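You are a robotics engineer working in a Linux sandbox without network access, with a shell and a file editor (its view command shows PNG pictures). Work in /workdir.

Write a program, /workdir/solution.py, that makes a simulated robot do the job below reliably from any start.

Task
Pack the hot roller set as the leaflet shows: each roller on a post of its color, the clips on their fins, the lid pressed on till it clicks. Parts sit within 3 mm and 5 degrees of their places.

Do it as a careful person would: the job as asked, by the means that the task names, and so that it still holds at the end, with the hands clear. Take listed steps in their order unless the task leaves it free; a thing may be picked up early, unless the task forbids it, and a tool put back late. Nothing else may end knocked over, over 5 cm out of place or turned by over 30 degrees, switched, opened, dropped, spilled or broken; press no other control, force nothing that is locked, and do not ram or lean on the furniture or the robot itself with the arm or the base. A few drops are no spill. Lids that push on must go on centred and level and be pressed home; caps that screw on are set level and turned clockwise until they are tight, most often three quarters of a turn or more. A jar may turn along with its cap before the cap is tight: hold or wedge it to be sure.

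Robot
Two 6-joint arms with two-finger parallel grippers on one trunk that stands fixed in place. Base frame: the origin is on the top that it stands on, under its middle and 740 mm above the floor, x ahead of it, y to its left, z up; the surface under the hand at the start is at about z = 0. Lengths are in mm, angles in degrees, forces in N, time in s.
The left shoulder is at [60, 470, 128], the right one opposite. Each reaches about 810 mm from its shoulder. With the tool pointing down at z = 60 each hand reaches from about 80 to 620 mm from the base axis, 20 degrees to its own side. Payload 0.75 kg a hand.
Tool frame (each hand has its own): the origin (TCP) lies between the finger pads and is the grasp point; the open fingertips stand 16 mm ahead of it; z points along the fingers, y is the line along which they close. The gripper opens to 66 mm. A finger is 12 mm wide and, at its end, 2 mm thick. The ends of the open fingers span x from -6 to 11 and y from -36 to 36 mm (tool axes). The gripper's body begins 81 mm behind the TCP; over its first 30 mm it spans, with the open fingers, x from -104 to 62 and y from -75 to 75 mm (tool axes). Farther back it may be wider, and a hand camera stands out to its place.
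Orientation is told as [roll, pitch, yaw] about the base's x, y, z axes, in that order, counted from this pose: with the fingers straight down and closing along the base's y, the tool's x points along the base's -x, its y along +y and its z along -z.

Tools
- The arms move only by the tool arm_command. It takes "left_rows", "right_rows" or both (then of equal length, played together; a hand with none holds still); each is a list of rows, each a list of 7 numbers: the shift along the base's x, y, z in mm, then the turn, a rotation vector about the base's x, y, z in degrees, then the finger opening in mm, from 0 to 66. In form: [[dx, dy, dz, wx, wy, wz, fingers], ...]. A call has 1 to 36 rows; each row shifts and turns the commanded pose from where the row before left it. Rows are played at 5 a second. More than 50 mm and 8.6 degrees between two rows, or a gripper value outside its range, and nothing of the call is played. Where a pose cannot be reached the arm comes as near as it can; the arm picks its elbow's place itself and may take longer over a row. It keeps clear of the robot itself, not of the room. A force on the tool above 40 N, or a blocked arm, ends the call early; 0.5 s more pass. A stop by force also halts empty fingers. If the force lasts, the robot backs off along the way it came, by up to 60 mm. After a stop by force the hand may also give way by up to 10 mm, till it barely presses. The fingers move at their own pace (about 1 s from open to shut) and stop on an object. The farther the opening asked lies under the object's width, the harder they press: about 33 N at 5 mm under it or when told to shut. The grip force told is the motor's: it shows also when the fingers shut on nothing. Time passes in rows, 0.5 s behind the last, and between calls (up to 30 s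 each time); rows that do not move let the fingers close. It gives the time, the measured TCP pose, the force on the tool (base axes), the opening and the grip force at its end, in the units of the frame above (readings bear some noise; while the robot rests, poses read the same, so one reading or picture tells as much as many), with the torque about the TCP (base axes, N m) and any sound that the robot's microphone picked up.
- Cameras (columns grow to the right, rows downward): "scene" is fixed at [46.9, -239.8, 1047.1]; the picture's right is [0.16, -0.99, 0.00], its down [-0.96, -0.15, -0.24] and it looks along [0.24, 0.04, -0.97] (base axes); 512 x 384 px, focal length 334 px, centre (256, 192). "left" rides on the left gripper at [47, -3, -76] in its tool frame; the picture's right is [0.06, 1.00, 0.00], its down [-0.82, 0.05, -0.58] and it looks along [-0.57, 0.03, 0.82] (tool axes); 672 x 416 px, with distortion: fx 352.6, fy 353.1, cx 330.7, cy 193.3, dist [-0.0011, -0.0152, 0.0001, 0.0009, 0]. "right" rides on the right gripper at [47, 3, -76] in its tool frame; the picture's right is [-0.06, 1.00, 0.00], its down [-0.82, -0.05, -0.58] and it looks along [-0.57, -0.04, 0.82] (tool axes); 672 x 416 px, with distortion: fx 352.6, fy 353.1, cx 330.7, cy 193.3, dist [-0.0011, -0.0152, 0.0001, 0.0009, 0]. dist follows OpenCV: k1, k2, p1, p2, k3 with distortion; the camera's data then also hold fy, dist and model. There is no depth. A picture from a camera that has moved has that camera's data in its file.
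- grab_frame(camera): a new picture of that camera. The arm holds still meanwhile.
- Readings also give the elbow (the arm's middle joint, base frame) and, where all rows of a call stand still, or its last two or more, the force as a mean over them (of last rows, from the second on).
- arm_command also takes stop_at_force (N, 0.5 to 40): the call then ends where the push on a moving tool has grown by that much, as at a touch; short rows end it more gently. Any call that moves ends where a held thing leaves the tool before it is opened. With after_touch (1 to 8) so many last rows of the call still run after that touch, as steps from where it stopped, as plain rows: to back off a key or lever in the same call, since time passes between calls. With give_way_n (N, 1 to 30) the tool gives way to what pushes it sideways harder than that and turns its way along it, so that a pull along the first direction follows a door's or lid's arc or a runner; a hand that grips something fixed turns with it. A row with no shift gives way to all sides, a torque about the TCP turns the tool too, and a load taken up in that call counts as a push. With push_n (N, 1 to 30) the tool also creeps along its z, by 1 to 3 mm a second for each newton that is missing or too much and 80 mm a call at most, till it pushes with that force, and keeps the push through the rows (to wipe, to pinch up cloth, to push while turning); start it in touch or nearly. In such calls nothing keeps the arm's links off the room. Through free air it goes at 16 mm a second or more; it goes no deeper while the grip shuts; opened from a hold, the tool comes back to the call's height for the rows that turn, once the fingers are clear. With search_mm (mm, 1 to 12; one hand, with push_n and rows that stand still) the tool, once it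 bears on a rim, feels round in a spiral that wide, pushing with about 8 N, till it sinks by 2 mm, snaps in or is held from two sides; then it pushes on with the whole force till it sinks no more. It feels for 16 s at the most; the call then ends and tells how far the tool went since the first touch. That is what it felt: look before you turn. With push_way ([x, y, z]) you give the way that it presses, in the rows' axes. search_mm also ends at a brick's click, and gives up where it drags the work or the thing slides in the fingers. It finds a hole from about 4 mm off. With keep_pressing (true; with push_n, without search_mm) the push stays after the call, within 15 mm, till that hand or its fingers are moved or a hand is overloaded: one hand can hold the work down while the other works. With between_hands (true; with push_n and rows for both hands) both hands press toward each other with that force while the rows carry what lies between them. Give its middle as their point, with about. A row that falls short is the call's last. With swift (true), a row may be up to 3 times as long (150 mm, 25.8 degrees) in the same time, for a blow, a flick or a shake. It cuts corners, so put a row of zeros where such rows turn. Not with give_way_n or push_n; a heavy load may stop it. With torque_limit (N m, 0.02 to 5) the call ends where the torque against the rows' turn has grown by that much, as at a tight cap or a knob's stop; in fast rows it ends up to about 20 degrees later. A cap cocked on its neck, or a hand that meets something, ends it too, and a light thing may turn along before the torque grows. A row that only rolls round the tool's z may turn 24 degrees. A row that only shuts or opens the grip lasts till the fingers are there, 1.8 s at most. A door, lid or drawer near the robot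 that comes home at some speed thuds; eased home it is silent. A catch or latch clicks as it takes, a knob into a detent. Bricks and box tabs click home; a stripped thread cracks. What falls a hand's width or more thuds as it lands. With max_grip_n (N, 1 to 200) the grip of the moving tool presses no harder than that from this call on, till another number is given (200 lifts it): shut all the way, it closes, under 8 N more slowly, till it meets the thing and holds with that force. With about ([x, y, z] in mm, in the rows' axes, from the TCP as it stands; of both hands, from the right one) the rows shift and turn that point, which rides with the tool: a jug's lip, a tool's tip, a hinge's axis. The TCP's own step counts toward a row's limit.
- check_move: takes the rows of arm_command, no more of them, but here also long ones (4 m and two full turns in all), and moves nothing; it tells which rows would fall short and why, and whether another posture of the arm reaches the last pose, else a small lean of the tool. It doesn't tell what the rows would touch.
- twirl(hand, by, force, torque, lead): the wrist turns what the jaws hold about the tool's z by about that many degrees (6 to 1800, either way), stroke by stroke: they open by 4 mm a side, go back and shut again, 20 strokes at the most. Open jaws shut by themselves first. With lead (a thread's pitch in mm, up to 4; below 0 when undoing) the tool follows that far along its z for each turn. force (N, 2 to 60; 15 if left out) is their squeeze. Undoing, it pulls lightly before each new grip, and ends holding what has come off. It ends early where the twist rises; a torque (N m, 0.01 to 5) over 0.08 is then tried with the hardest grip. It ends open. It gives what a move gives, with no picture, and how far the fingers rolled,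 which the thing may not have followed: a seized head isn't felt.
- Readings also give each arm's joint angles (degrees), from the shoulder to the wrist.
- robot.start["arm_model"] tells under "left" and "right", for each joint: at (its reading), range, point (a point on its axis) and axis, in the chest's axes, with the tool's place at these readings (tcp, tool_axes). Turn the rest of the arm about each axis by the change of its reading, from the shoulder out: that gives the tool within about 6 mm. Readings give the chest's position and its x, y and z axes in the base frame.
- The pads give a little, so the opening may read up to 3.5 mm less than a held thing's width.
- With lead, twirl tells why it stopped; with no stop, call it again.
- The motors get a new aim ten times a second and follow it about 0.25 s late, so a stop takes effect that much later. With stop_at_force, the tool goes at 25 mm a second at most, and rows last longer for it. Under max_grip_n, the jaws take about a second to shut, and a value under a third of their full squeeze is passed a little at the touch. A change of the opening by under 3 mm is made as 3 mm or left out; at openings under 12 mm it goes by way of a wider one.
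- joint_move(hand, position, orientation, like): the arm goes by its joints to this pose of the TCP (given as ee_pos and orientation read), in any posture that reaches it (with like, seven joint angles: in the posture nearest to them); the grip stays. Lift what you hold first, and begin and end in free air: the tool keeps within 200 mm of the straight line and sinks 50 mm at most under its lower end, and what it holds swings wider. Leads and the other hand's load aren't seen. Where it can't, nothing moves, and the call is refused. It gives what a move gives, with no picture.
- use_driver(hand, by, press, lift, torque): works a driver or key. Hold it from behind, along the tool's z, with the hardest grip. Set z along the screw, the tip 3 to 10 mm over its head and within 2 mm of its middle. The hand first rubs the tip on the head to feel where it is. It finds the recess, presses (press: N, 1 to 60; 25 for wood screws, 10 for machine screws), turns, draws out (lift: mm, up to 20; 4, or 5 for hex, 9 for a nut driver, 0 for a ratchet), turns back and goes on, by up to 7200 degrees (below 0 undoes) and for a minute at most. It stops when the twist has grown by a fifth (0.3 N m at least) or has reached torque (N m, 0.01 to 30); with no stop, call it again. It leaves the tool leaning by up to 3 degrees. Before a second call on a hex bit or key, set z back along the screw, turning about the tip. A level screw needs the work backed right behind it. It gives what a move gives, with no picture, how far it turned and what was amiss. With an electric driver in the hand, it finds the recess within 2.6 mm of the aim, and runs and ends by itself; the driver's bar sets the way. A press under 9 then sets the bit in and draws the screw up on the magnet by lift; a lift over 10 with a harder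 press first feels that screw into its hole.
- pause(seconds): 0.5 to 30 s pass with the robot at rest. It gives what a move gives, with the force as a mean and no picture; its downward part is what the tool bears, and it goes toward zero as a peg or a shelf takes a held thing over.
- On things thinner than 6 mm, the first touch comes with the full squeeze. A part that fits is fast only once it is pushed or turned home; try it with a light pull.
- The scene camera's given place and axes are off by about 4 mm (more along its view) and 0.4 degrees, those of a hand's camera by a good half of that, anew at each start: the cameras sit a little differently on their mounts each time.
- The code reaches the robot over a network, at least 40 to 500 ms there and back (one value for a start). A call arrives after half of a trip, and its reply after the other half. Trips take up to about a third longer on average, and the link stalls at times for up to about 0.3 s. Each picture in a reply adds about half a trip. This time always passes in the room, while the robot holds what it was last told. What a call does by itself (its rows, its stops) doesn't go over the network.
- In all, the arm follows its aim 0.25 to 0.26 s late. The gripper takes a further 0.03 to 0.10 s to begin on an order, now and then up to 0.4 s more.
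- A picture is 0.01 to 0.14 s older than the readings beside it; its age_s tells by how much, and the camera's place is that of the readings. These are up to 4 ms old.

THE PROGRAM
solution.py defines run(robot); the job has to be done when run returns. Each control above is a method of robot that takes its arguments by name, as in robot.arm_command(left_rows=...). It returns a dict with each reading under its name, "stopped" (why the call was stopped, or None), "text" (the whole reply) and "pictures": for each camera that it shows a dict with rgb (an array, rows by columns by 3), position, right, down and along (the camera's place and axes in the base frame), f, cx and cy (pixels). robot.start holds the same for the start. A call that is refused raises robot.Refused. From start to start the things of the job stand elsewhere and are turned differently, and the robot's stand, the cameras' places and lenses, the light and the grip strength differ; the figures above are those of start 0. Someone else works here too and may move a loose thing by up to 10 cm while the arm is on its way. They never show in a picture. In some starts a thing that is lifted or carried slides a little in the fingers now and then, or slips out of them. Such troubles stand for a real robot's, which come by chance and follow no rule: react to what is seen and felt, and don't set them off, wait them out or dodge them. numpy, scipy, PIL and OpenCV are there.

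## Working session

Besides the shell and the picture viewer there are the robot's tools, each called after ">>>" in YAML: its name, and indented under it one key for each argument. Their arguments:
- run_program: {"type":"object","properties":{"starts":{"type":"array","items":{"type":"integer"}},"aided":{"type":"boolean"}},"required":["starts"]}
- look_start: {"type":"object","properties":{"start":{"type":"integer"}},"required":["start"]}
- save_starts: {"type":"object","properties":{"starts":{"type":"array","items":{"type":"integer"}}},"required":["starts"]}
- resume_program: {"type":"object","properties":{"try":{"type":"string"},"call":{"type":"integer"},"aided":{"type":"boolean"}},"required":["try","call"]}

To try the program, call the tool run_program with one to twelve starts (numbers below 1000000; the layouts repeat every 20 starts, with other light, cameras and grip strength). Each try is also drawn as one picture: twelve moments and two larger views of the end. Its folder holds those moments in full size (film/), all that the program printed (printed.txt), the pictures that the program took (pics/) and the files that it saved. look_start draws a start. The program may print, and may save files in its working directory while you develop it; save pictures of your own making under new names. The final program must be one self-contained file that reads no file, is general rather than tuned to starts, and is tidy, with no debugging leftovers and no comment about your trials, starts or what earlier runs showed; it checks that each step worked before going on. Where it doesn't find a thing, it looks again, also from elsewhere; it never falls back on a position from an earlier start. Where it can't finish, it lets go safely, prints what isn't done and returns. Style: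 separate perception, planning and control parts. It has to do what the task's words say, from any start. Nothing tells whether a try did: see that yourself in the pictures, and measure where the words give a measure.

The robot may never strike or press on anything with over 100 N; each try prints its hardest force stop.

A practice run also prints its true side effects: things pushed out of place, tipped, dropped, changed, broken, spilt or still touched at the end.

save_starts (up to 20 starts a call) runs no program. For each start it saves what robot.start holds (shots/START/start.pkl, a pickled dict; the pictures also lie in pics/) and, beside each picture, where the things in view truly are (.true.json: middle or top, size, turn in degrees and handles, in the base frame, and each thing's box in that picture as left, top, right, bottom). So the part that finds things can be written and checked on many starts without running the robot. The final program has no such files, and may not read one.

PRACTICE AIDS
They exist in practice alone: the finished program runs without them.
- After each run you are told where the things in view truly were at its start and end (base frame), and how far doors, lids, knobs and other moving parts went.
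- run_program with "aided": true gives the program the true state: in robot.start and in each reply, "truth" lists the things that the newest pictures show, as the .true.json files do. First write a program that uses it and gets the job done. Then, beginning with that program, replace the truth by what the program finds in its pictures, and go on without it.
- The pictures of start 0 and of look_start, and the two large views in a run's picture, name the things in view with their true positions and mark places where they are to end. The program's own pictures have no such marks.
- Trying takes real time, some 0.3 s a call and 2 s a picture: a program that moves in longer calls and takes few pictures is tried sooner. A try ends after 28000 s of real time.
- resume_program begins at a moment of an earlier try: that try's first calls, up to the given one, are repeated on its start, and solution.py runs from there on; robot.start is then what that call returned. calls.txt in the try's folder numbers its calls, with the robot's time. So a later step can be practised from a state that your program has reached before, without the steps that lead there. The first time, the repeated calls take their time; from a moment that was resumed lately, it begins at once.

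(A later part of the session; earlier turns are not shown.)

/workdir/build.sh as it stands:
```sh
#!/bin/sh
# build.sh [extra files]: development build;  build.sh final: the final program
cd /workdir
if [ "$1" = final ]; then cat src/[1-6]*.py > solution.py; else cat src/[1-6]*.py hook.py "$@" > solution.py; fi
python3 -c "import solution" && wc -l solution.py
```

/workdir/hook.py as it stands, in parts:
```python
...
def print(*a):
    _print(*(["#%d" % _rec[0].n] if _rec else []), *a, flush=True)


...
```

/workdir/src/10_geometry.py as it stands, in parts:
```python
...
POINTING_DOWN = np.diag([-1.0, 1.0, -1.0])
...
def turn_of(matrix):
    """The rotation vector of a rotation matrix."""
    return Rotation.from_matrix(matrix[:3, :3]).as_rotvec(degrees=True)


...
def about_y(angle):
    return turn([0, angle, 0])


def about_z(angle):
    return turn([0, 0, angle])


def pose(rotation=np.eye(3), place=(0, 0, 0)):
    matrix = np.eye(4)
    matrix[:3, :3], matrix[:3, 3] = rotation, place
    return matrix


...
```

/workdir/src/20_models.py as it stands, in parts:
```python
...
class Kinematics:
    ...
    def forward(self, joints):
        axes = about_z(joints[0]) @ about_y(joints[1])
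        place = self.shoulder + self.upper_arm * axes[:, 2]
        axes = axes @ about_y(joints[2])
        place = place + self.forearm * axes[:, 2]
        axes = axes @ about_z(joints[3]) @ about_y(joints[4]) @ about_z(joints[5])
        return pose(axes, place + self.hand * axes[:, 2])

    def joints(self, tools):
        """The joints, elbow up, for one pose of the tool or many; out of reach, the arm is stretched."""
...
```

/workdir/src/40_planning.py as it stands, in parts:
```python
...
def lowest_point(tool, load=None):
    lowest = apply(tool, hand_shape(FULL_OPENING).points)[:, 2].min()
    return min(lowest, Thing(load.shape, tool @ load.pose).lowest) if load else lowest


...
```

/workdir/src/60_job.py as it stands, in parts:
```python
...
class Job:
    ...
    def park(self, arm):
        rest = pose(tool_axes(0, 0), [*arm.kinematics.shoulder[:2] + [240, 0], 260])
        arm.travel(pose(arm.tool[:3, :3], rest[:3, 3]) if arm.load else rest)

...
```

View /tmp/a.png

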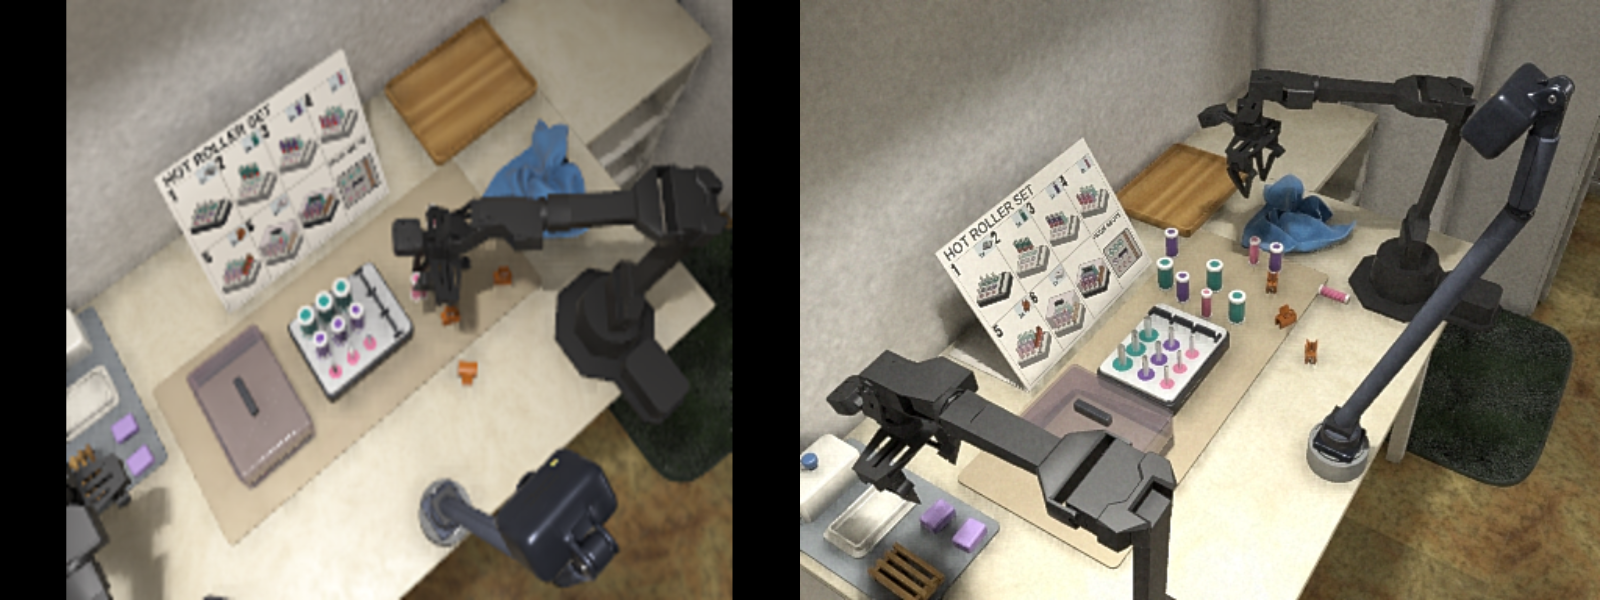

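```bash
cd /workdir && cat > dev_probe.py <<'E'


def DEV(robot):
    job = Job(robot)
    for arm in job.arms:
        job.park(arm)
    rng, data = np.random.default_rng(0), []
    for n in range(900):
        arm = job.arms[n % 2]
        K, s = arm.kinematics, 1 if arm.side == "right" else -1
        while True:
            if n % 6 < 4:
                place = [rng.uniform(-20, 260), s * rng.uniform(-250, 120), rng.uniform(30, 330)]
            else:
                a, r = rng.uniform(-20, 110), rng.uniform(90, 240)
                place = K.shoulder * [1, 1, 0] + about_z(s * a) @ [r, 0, rng.uniform(25, 200)]
            goal = pose(about_z(rng.uniform(-180, 180)) @ about_y(-rng.uniform(0, 1) ** 1.3 * 65) @ about_z(rng.choice([0, 0, 180, rng.uniform(-180, 180)])) @ POINTING_DOWN, place)
            q = K.joints(goal)
            if ((K.LOW < q) & (q < K.HIGH)).all() and lowest_point(goal) > 5:
                break
        q0 = K.joints(arm.read)
        shares = np.r_[np.linspace(0, 0.6, 9)[:-1], np.linspace(0.6, 1, 22)]
        path = [K.forward(q0 + t * (q - q0)) for t in shares]
        rows = [[*np.r_[(b - a)[:3, 3], turn_of(b[:3, :3] @ a[:3, :3].T)].round(3).tolist(), 40.0] for a, b in zip(path, path[1:])]
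        try:
            reply = robot.robot.check_move(**{arm.side + "_rows": rows})
        except robot.Refused as e:
            print(e)
            continue
        data.append((arm.side, path, reply["text"]))
    pickle.dump(data, open("probe.pkl", "wb"))
E
./build.sh dev_probe.py
```

```text
1887 solution.py
```

>>> run_program:
  starts: [3]

```text
start 3: the program ran to its end; ended at 172 s after 902 calls; force stops 0; side effects: none; picture: runs/016_start3/film.png
truly, at the start (base frame, mm): large hot roller middle [322.0, -327.0, 41.0], turned -137.0 degrees; large hot roller middle [396.0, -368.0, 42.0], turned 16.0 degrees; large hot roller middle [411.0, -309.0, 41.0], turned 58.0 degrees; medium hot roller middle [444.0, -237.0, 41.0], turned 0.0 degrees; medium hot roller middle [453.0, -364.0, 42.0], turned 117.0 degrees; medium hot roller middle [513.0, -321.0, 41.0], turned 126.0 degrees; small hot roller middle [497.0, -152.0, 41.0], turned 174.0 degrees; small hot roller middle [309.0, -234.0, 41.0], turned -20.0 degrees; small hot roller middle [331.0, -195.0, 41.0], turned -90.0 degrees; roller clip middle [208.0, -201.0, 28.0], turned 17.0 degrees; roller clip middle [254.0, -223.0, 28.0], turned -7.0 degrees; roller clip middle [384.0, -243.0, 28.0], turned -134.0 degrees; roller case lid middle [363.0, 268.0, 59.0], turned 23.0 degrees; hot roller case middle [358.0, -30.0, 52.0], turned -90.0 degrees; roller board middle [358.0, -30.0, 5.0], turned -90.0 degrees; hot roller leaflet middle [645.0, -31.0, 133.0], turned -89.0 degrees
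truly, at the end (base frame, mm): large hot roller middle [322.0, -327.0, 41.0], turned -137.0 degrees; large hot roller middle [396.0, -368.0, 42.0], turned 16.0 degrees; large hot roller middle [411.0, -309.0, 41.0], turned 58.0 degrees; medium hot roller middle [444.0, -237.0, 41.0], turned 0.0 degrees; medium hot roller middle [453.0, -364.0, 42.0], turned 117.0 degrees; medium hot roller middle [513.0, -321.0, 41.0], turned 126.0 degrees; small hot roller middle [497.0, -152.0, 41.0], turned 174.0 degrees; small hot roller middle [309.0, -234.0, 41.0], turned -20.0 degrees; small hot roller middle [331.0, -195.0, 41.0], turned -90.0 degrees; roller clip middle [208.0, -201.0, 28.0], turned 17.0 degrees; roller clip middle [254.0, -223.0, 28.0], turned -7.0 degrees; roller clip middle [384.0, -243.0, 28.0], turned -134.0 degrees; roller case lid middle [363.0, 268.0, 59.0], turned 23.0 degrees; blue guest towel middle [348.0, -552.0, 22.0], its own corners [[424.0, -650.0, 3.0], [329.0, -587.0, 3.0], [217.0, -589.0, 35.0], [401.0, -404.0, 13.0]], 30% lying open; lavender guest soap middle [417.0, 430.0, 19.0], turned -86.0 degrees; bamboo drain grid middle [450.0, 528.0, 19.0], turned -2.0 degrees
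#2 t 5.7 cpu 6
```

```bash
cd /workdir && ls && wc -l src/*.py && cat build.sh
```

```text
build.sh
dev.py
dev_probe.py
dump.py
hook.py
mont.py
old
pics
plot.py
replay.py
runs
sheet.py
shots
solution.py
src
start0
t.sh
  170 src/10_geometry.py
  246 src/20_models.py
  517 src/30_perception.py
  126 src/35_scene.py
  254 src/40_planning.py
  135 src/50_control.py
  360 src/60_job.py
 1808 total
#!/bin/sh
# build.sh [extra files]: development build;  build.sh final: the final program
cd /workdir
if [ "$1" = final ]; then cat src/[1-6]*.py > solution.py; else cat src/[1-6]*.py hook.py "$@" > solution.py; fi
python3 -c "import solution" && wc -l solution.py
```

```bash
cd /workdir && cat src/10_geometry.py src/20_models.py
```

```text
"""Pack the hot roller set: rollers on their posts, clips on their fins, lid on top.

The file has five parts: geometry, models, perception, planning and control; the job at its end
puts them together. Lengths are in mm and angles in degrees; a pose is a 4 x 4 matrix.
"""
from copy import copy
from dataclasses import dataclass
from functools import lru_cache, partial
from itertools import chain, product

import cv2
import numpy as np
from scipy.optimize import least_squares
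from scipy.spatial import ConvexHull
from scipy.spatial.transform import Rotation

# ==================================================================================================
# Geometry
# ==================================================================================================

UP = np.array([0.0, 0.0, 1.0])
POINTING_DOWN = np.diag([-1.0, 1.0, -1.0])


def turn(vector):
    """The rotation matrix of a rotation vector."""
    return cv2.Rodrigues(np.radians(np.asarray(vector, float)))[0]


def turn_of(matrix):
    """The rotation vector of a rotation matrix."""
    return Rotation.from_matrix(matrix[:3, :3]).as_rotvec(degrees=True)


def about_x(angle):
    return turn([angle, 0, 0])


def about_y(angle):
    return turn([0, angle, 0])


def about_z(angle):
    return turn([0, 0, angle])


def pose(rotation=np.eye(3), place=(0, 0, 0)):
    matrix = np.eye(4)
    matrix[:3, :3], matrix[:3, 3] = rotation, place
    return matrix


def inverse(frame):
    return pose(frame[:3, :3].T, -frame[:3, :3].T @ frame[:3, 3])


def apply(frame, points):
    return np.asarray(points, float) @ frame[:3, :3].T + frame[:3, 3]


def shifted(frame, shift):
    return pose(frame[:3, :3], frame[:3, 3] + shift)


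def raised(frame, height):
    return shifted(frame, height * UP)


def nudged(frame, step, pivot):
    """The frame turned about the pivot by step[:3] and shifted by step[3:]."""
    rotation = turn(step[:3])
    return pose(rotation, pivot + step[3:] - rotation @ pivot) @ frame


def levelled(frame, height):
    """The frame set upright at this height."""
    return pose(about_z(heading(frame[:3, 0])), [*frame[:2, 3], height])


def between(first, last, share):
    """The pose that lies this share of the straight way from the first to the last."""
    rotation = turn(share * turn_of(last[:3, :3] @ first[:3, :3].T)) @ first[:3, :3]
    return pose(rotation, first[:3, 3] + share * (last[:3, 3] - first[:3, 3]))


def length(vector):
    return float(np.linalg.norm(vector))


def unit(vector):
    return np.asarray(vector, float) / length(vector)


def wrap(angle):
    return (angle + 180) % 360 - 180


def heading(vector):
    return float(np.degrees(np.arctan2(vector[1], vector[0])))


def angle_between(first, second):
    return float(np.degrees(np.arccos(np.clip(unit(first) @ unit(second), -1, 1))))


def turn_onto(first, second):
    """The shortest rotation that takes the first direction to the second."""
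    axis = np.cross(first, second)
    return turn(unit(axis) * angle_between(first, second)) if length(axis) > 1e-9 else np.eye(3)


def tool_axes(bearing, lean):
    """A hand that points down, leaning by so much toward the bearing, its camera behind it."""
    return about_z(bearing) @ about_y(-lean) @ POINTING_DOWN


def circle(radius, x=0.0, y=0.0, corners=32):
    angles = np.linspace(0, 2 * np.pi, corners, endpoint=False)
    return np.column_stack([x + radius * np.cos(angles), y + radius * np.sin(angles)])


def rectangle(size_x, size_y, x=0.0, y=0.0, rounding=0.0):
    signs = np.array([[1, 1], [-1, 1], [-1, -1], [1, -1]])
    middles = [x, y] + signs * [size_x / 2 - rounding, size_y / 2 - rounding]
    if not rounding:
        return middles
    ring = circle(rounding, corners=16)
    return np.vstack([middle + ring[np.arange(4 * k, 4 * k + 5) % 16] for k, middle in enumerate(middles)])


def prism(outline, *heights):
    return np.vstack([np.column_stack([outline, np.full(len(outline), z)]) for z in heights])


class Solid:
    """A convex piece of a thing, and the name of its look."""

    def __init__(self, look, *points):
        self.look, self.points = look, np.vstack(points).astype(float)
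        hull = ConvexHull(self.points)
        self.planes, self.triangles = np.unique(hull.equations.round(5), axis=0), self.points[hull.simplices]
        self.middle = (self.points.min(0) + self.points.max(0)) / 2
        self.radius = np.linalg.norm(self.points - self.middle, axis=1).max()

    def depths(self, origin, rays):
        """How far each ray runs before it enters the solid."""
        depth = np.full(len(rays), np.inf)
        offset = self.middle - origin
        near = np.flatnonzero(offset @ offset - (rays @ offset) ** 2 < self.radius ** 2)
        if len(near):
            slope = rays[near] @ self.planes[:, :3].T + 1e-12
            crossing = -(self.planes[:, :3] @ origin + self.planes[:, 3]) / slope
            enter = np.where(slope < 0, crossing, -np.inf).max(1)
            leave = np.where(slope > 0, crossing, np.inf).min(1)
            depth[near] = np.where((0 < enter) & (enter < leave), enter, np.inf)
        return depth

    def skin(self, spacing):
        """Points all over its surface."""
        points = [self.points]
        for triangle in self.triangles:
            count = int(np.linalg.norm(triangle - np.roll(triangle, 1, 0), axis=1).max() / spacing) + 1
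            first, second = np.triu_indices(count + 1)
            points.append(np.column_stack([first, second - first, count - second]) / count @ triangle)
        points = np.vstack(points)
        return points[np.unique((points / spacing).round(), axis=0, return_index=True)[1]]

    def distances(self, points):
        """A lower bound on each point's distance from the solid; negative inside it."""
        return (points @ self.planes[:, :3].T + self.planes[:, 3]).max(1)


# ==================================================================================================
# Models: the parts of the set, and the robot
# ==================================================================================================

BOARD_TOP = 9.4
BOARD_SIZE = (320.0, 780.0)
DECK_HEIGHT = 42.0                    # above the case's foot; the case's frame lies on the deck
LEDGE_DEPTH = 7.5                     # the lid's rim rests so far under the deck
POST_HEIGHT = 45.0
FIN_HEIGHT = 17.0
BLOCK_HEIGHT = 7.3                    # of the blocks at the ends of the fins
ROLLER_HEIGHT = 64.5
LID_HEIGHT = 102.0
ROLLER_RADIUS = {"teal": 17.3, "purple": 14.3, "pink": 11.3}
POST_RADIUS = {"teal": 7.1, "purple": 5.5, "pink": 3.9}
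POST_ROWS = {"teal": 45.0, "purple": -5.7, "pink": -50.2}
POST_COLUMNS = (70.3, 27.8, -14.7)
FIN_LINE = -70.2
FIN_PITCH = 48.5


@dataclass
class Hold:
    """Where the pads go on a shape, the line along which they close, and how much it is disliked."""
    point: tuple
    across: np.ndarray
    width: float
    cost: float = 0.0


@dataclass(eq=False)
class Shape:
    """What one kind of thing is made of. Its frame lies at its foot, with z up."""
    name: str
    colour: str
    solids: list
    holds: list = ()                  # the ways to take it
    rests: list = ()                  # the ways it can lie, upright first, each with the turn that repeats it

    def __post_init__(self):
        points = np.vstack([solid.points for solid in self.solids])
        self.points = points[ConvexHull(points).vertices]
        self.middle = (points.min(0) + points.max(0)) / 2
        self.radius = np.linalg.norm(self.points - self.middle, axis=1).max()
        self.skin = np.vstack([solid.skin(max(4.0, solid.radius / 15)) for solid in self.solids])


@dataclass(eq=False)
class Thing:
    shape: Shape
    pose: np.ndarray

    @property
    def middle(self):
        return apply(self.pose, self.shape.middle)

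    @property
    def tilt(self):
        return angle_between(self.pose[:3, 2], UP)

    @property
    def corners(self):
        return apply(self.pose, self.shape.points)

    @property
    def lowest(self):
        return self.corners[:, 2].min()

    @property
    def highest(self):
        return self.corners[:, 2].max()


def resting(shape, rotation, place):
    """The shape turned so, its middle above the place and its lowest point level with it."""
    thing = Thing(shape, pose(rotation))
    return Thing(shape, pose(rotation, place - np.r_[thing.middle[:2], thing.lowest]))


def case_shape():
    solids = [Solid("dark", prism(rectangle(165, 215, rounding=12.7), -DECK_HEIGHT, -LEDGE_DEPTH)),
              Solid("white", prism(rectangle(155, 205, rounding=11.3), -LEDGE_DEPTH, 0))]
    for colour, x in POST_ROWS.items():
        for y in POST_COLUMNS:
            solids.append(Solid(colour, prism(circle(ROLLER_RADIUS[colour] + 1.6, x, y), 0, 0.2)))
            solids.append(Solid("steel", prism(circle(POST_RADIUS[colour], x, y, 16), 0, POST_HEIGHT - 4),
                                prism(circle(POST_RADIUS[colour] - 1.5, x, y, 16), POST_HEIGHT)))
    for k in (-1, 0, 1):
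        solids.append(Solid("dark", prism(rectangle(37.3, 5.1, k * FIN_PITCH, FIN_LINE), 0, FIN_HEIGHT)))
    for k in (-1.5, -0.5, 0.5, 1.5):
        solids.append(Solid("dark", prism(rectangle(6.5, 21.5, k * FIN_PITCH, FIN_LINE), 0, BLOCK_HEIGHT)))
    return Shape("case", "white", solids)


def roller_shape(colour):
    """Its cap bears a coloured disc, its foot has the hole."""
    radius, top = ROLLER_RADIUS[colour], ROLLER_HEIGHT

    def disc(size, *heights):
        return prism(circle(size, corners=24), *heights)

    solids = [Solid("white", disc(radius, 0, 3.5)), Solid(colour, disc(radius - 1.4, 3.5, top - 6.6)),
              Solid("white", disc(radius, top - 6.6, top - 1.6), disc(radius - 2, top - 0.3)),
              Solid(colour, disc(0.584 * radius, top - 0.3, top)),
              Solid("dark", disc(POST_RADIUS[colour] + 0.8, -0.1, 0.1))]
    holds = [Hold((0, 0, ROLLER_HEIGHT - 11), about_z(yaw)[:, 1], 2 * radius) for yaw in range(0, 360, 15)]
    holds += [Hold((0, 0, z), np.array([0, side, 0]), 2 * radius, 6) for z in (32, 12) for side in (-1, 1)]
    return Shape(f"{colour} roller", colour, solids, holds, [(np.eye(3), 1), (about_y(90), 360), (about_x(180), 1)])


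def clip_shape():
    """Its slot runs along x."""
    leg = [(4.2, 0), (9.1, 0), (11.2, 10.2), (9, 20), (4.2, 20)]
    wing = [(2.2, 23), (5.5, 23), (10.8, 37.2), (8.1, 37.7)]
    solids = [Solid("orange", prism(rectangle(38, 18), 20, 23))]
    for section, half in ((leg, 19), (wing, 10.8)):
        solids += [Solid("orange", [(x, side * y, z) for y, z in section for x in (-half, half)]) for side in (-1, 1)]
    holds = []
    for side in (-1, 1):
        holds += [Hold((0, 0, z), np.array([0, side, 0]), 22, cost) for z, cost in ((31, 0), (15, 0.5))]
        holds += [Hold((0, 0, z), np.array([side, 0, 0]), 38, cost) for z, cost in ((25, 0), (15, 0.5))]
    return Shape("clip", "orange", solids, holds,
                 [(np.eye(3), 180), (about_x(90), 360), (about_y(90), 360), (about_x(180), 180)])


def lid_handle(foot):
    return Solid("dark", prism(rectangle(15.4, 67.7, rounding=2), foot, LID_HEIGHT - 2),
                 prism(rectangle(12.4, 64.7, rounding=2), LID_HEIGHT))


def lid_shape():
    """Its long sides run along y, as the case's do."""
    shell = Solid("lilac", prism(rectangle(163.5, 212.5, rounding=11.5), 0),
                  prism(rectangle(161.5, 210.5, rounding=11.5), 80.7), prism(rectangle(157.5, 206.5, rounding=9.5), 83))
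    return Shape("lid", "lilac", [shell, lid_handle(83)],
                 [Hold((0, 0, LID_HEIGHT - 3), np.array([side, 0, 0]), 15) for side in (-1, 1)], [(np.eye(3), 180)])


def held_lid_shape():
    """The lid as the hand that holds it sees it: its handle and, through its clear top, its mouth."""
    return Shape("lid", "clear", [Solid("clear", prism(rectangle(160.6, 210.5, rounding=9), 0, 0.2)), lid_handle(85.2)])


@lru_cache(maxsize=None)
def fingers_shape(opening):
    """The two fingers, in the tool's frame."""
    layers = [(16.5, -1.5, 10.5, 2), (0, -6, 14, 8), (-45, -24, 28, 26), (-56, -26, 31, 29), (-72, -22, 24, 29)]
    return Shape("fingers", "dark", [Solid("dark", [(x, side * (opening / 2 + y), z) for z, back, front, thick in layers
                                                    for x in (back, front) for y in (0, thick)]) for side in (-1, 1)])


@lru_cache(maxsize=None)
def hand_shape(opening):
    """The fingers, the rail, the housings and the camera, in the tool's frame."""
    body = [Solid("dark", prism(rectangle(size_x, size_y, x), near, far)) for size_x, size_y, x, near, far in
            ((52, 154, 0, -70, -100), (66, 64, 0, -100, -200), (76, 60, -67, -81, -135), (34, 44, 52, -70, -92))]
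    return Shape("hand", "dark", fingers_shape(opening).solids + body)


def bench_shape():
    """The board, and the room behind it that the leaflet may take up. Its frame lies under the case."""
    leaflet = Solid("ground", prism(rectangle(210, 580, 275), 0), prism(rectangle(120, 580, 320), 270))
    return Shape("bench", "ground", [Solid("ground", prism(rectangle(*BOARD_SIZE), 0, BOARD_TOP)), leaflet])


CASE, CLIP, LID, HELD_LID, BENCH = case_shape(), clip_shape(), lid_shape(), held_lid_shape(), bench_shape()
ROLLERS = {colour: roller_shape(colour) for colour in ROLLER_RADIUS}
PARTS = [*ROLLERS.values(), CLIP]
ARM_BASE = Shape("base", "dark", [Solid("dark", prism(circle(radius, corners=16), 0, top))
                                  for radius, top in ((106, 12), (72, 84), (56, 170))])


@dataclass(eq=False)
class Slot:
    """A place in the case, and what goes there."""
    name: str
    shape: Shape
    place: tuple
    entry: float                      # how far above its place that thing meets its post, fin or edge
    forces: tuple                     # the pushes that seat it


SLOTS = [Slot(f"{colour} roller {k + 1}", ROLLERS[colour], (x, y, 0), POST_HEIGHT, (10, 16, 22))
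         for colour, x in POST_ROWS.items() for k, y in enumerate(POST_COLUMNS)]
SLOTS += [Slot(f"clip {k + 1}", CLIP, (x * FIN_PITCH, FIN_LINE, 0), FIN_HEIGHT, (19, 25, 29))
          for k, x in enumerate((0, 1, -1))]
LID_SLOT = Slot("lid", LID, (0, 0, -LEDGE_DEPTH), LEDGE_DEPTH, (24, 28, 32))

FULL_OPENING = 66.0
PAD = np.array([3.0, 0.0, 5.0])       # the middle of the finger pads, in the tool's frame
CAMERA = np.array([47.0, 0.0, -76.0])
SIGHT = unit([-0.38, 0.0, 0.92])      # the camera's line of sight just clear of the fingertips
CLOSE_SIGHT = unit([-0.3, 0.0, 0.95])  # and the one nearest to the tool's axis that is still well in the picture


class Kinematics:
    """One arm's chain. The joints are waist, shoulder, elbow, forearm roll, wrist pitch and roll."""

    LOW = np.array([-170, -85, 28, -150, 10, -165])
    HIGH = np.array([170, 78, 156, 150, 120, 165])

    def __init__(self, model, chest):
        shoulder, elbow, wrist = (np.array(model["point"][k]) for k in (1, 3, 5))
        self.shoulder = shoulder + chest
        self.upper_arm, self.forearm = length(elbow - shoulder), length(wrist - elbow)
        self.hand = length(model["tcp"] - wrist)

    def forward(self, joints):
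        axes = about_z(joints[0]) @ about_y(joints[1])
        place = self.shoulder + self.upper_arm * axes[:, 2]
        axes = axes @ about_y(joints[2])
        place = place + self.forearm * axes[:, 2]
        axes = axes @ about_z(joints[3]) @ about_y(joints[4]) @ about_z(joints[5])
        return pose(axes, place + self.hand * axes[:, 2])

    def joints(self, tools):
        """The joints, elbow up, for one pose of the tool or many; out of reach, the arm is stretched."""
        x, y, z, place = np.moveaxis(tools[..., :3, :], -1, 0)
        way, first, second = place - self.hand * z - self.shoulder, self.upper_arm, self.forearm
        elbow = np.arccos(np.clip(((way ** 2).sum(-1) - first ** 2 - second ** 2) / (2 * first * second), -1, 1))
        shoulder = (np.arctan2(np.hypot(way[..., 0], way[..., 1]), way[..., 2])
                    - np.arctan2(second * np.sin(elbow), first + second * np.cos(elbow)))
        waist, pitch = np.arctan2(way[..., 1], way[..., 0]), shoulder + elbow
        side = np.stack([-np.sin(waist), np.cos(waist), np.zeros_like(waist)], -1)
        fore = np.stack([np.sin(pitch) * np.cos(waist), np.sin(pitch) * np.sin(waist), np.cos(pitch)], -1)
        roll = np.arctan2((z * side).sum(-1), (z * np.cross(side, fore)).sum(-1))
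        bend = np.arccos(np.clip((z * fore).sum(-1), -1, 1))
        twist = np.arctan2((y * fore).sum(-1), -(x * fore).sum(-1))
        return np.degrees(np.stack([waist, shoulder, elbow, roll, bend, twist], -1))

    def strain(self, tools):
        """How awkward each pose is for the arm; infinite where it is out of reach."""
        joints = self.joints(tools)
        _, _, elbow, roll, bend, twist = np.moveaxis(joints, -1, 0)
        excess = ((58 - elbow) / 9, (elbow - 135) / 20, (30 - bend) / 15, (bend - 105) / 9)
        cost = (np.maximum(excess, 0) ** 2).sum(0) + (roll / 35) ** 2 + (twist / 80) ** 2
        return np.where(((self.LOW < joints) & (joints < self.HIGH)).all(-1), cost, np.inf)

    def drawn_in(self, tool):
        """The pose moved toward the shoulder as far as it takes for the arm not to be stretched."""
        inward = unit((self.shoulder - tool[:3, 3]) * [1, 1, 0])
        tools = np.array([shifted(tool, step * inward) for step in range(0, 200, 4)])
        joints = self.joints(tools)
        return tools[np.argmax((joints[:, 2] > self.LOW[2]) & (joints[:, 4] < self.HIGH[4]))]
```

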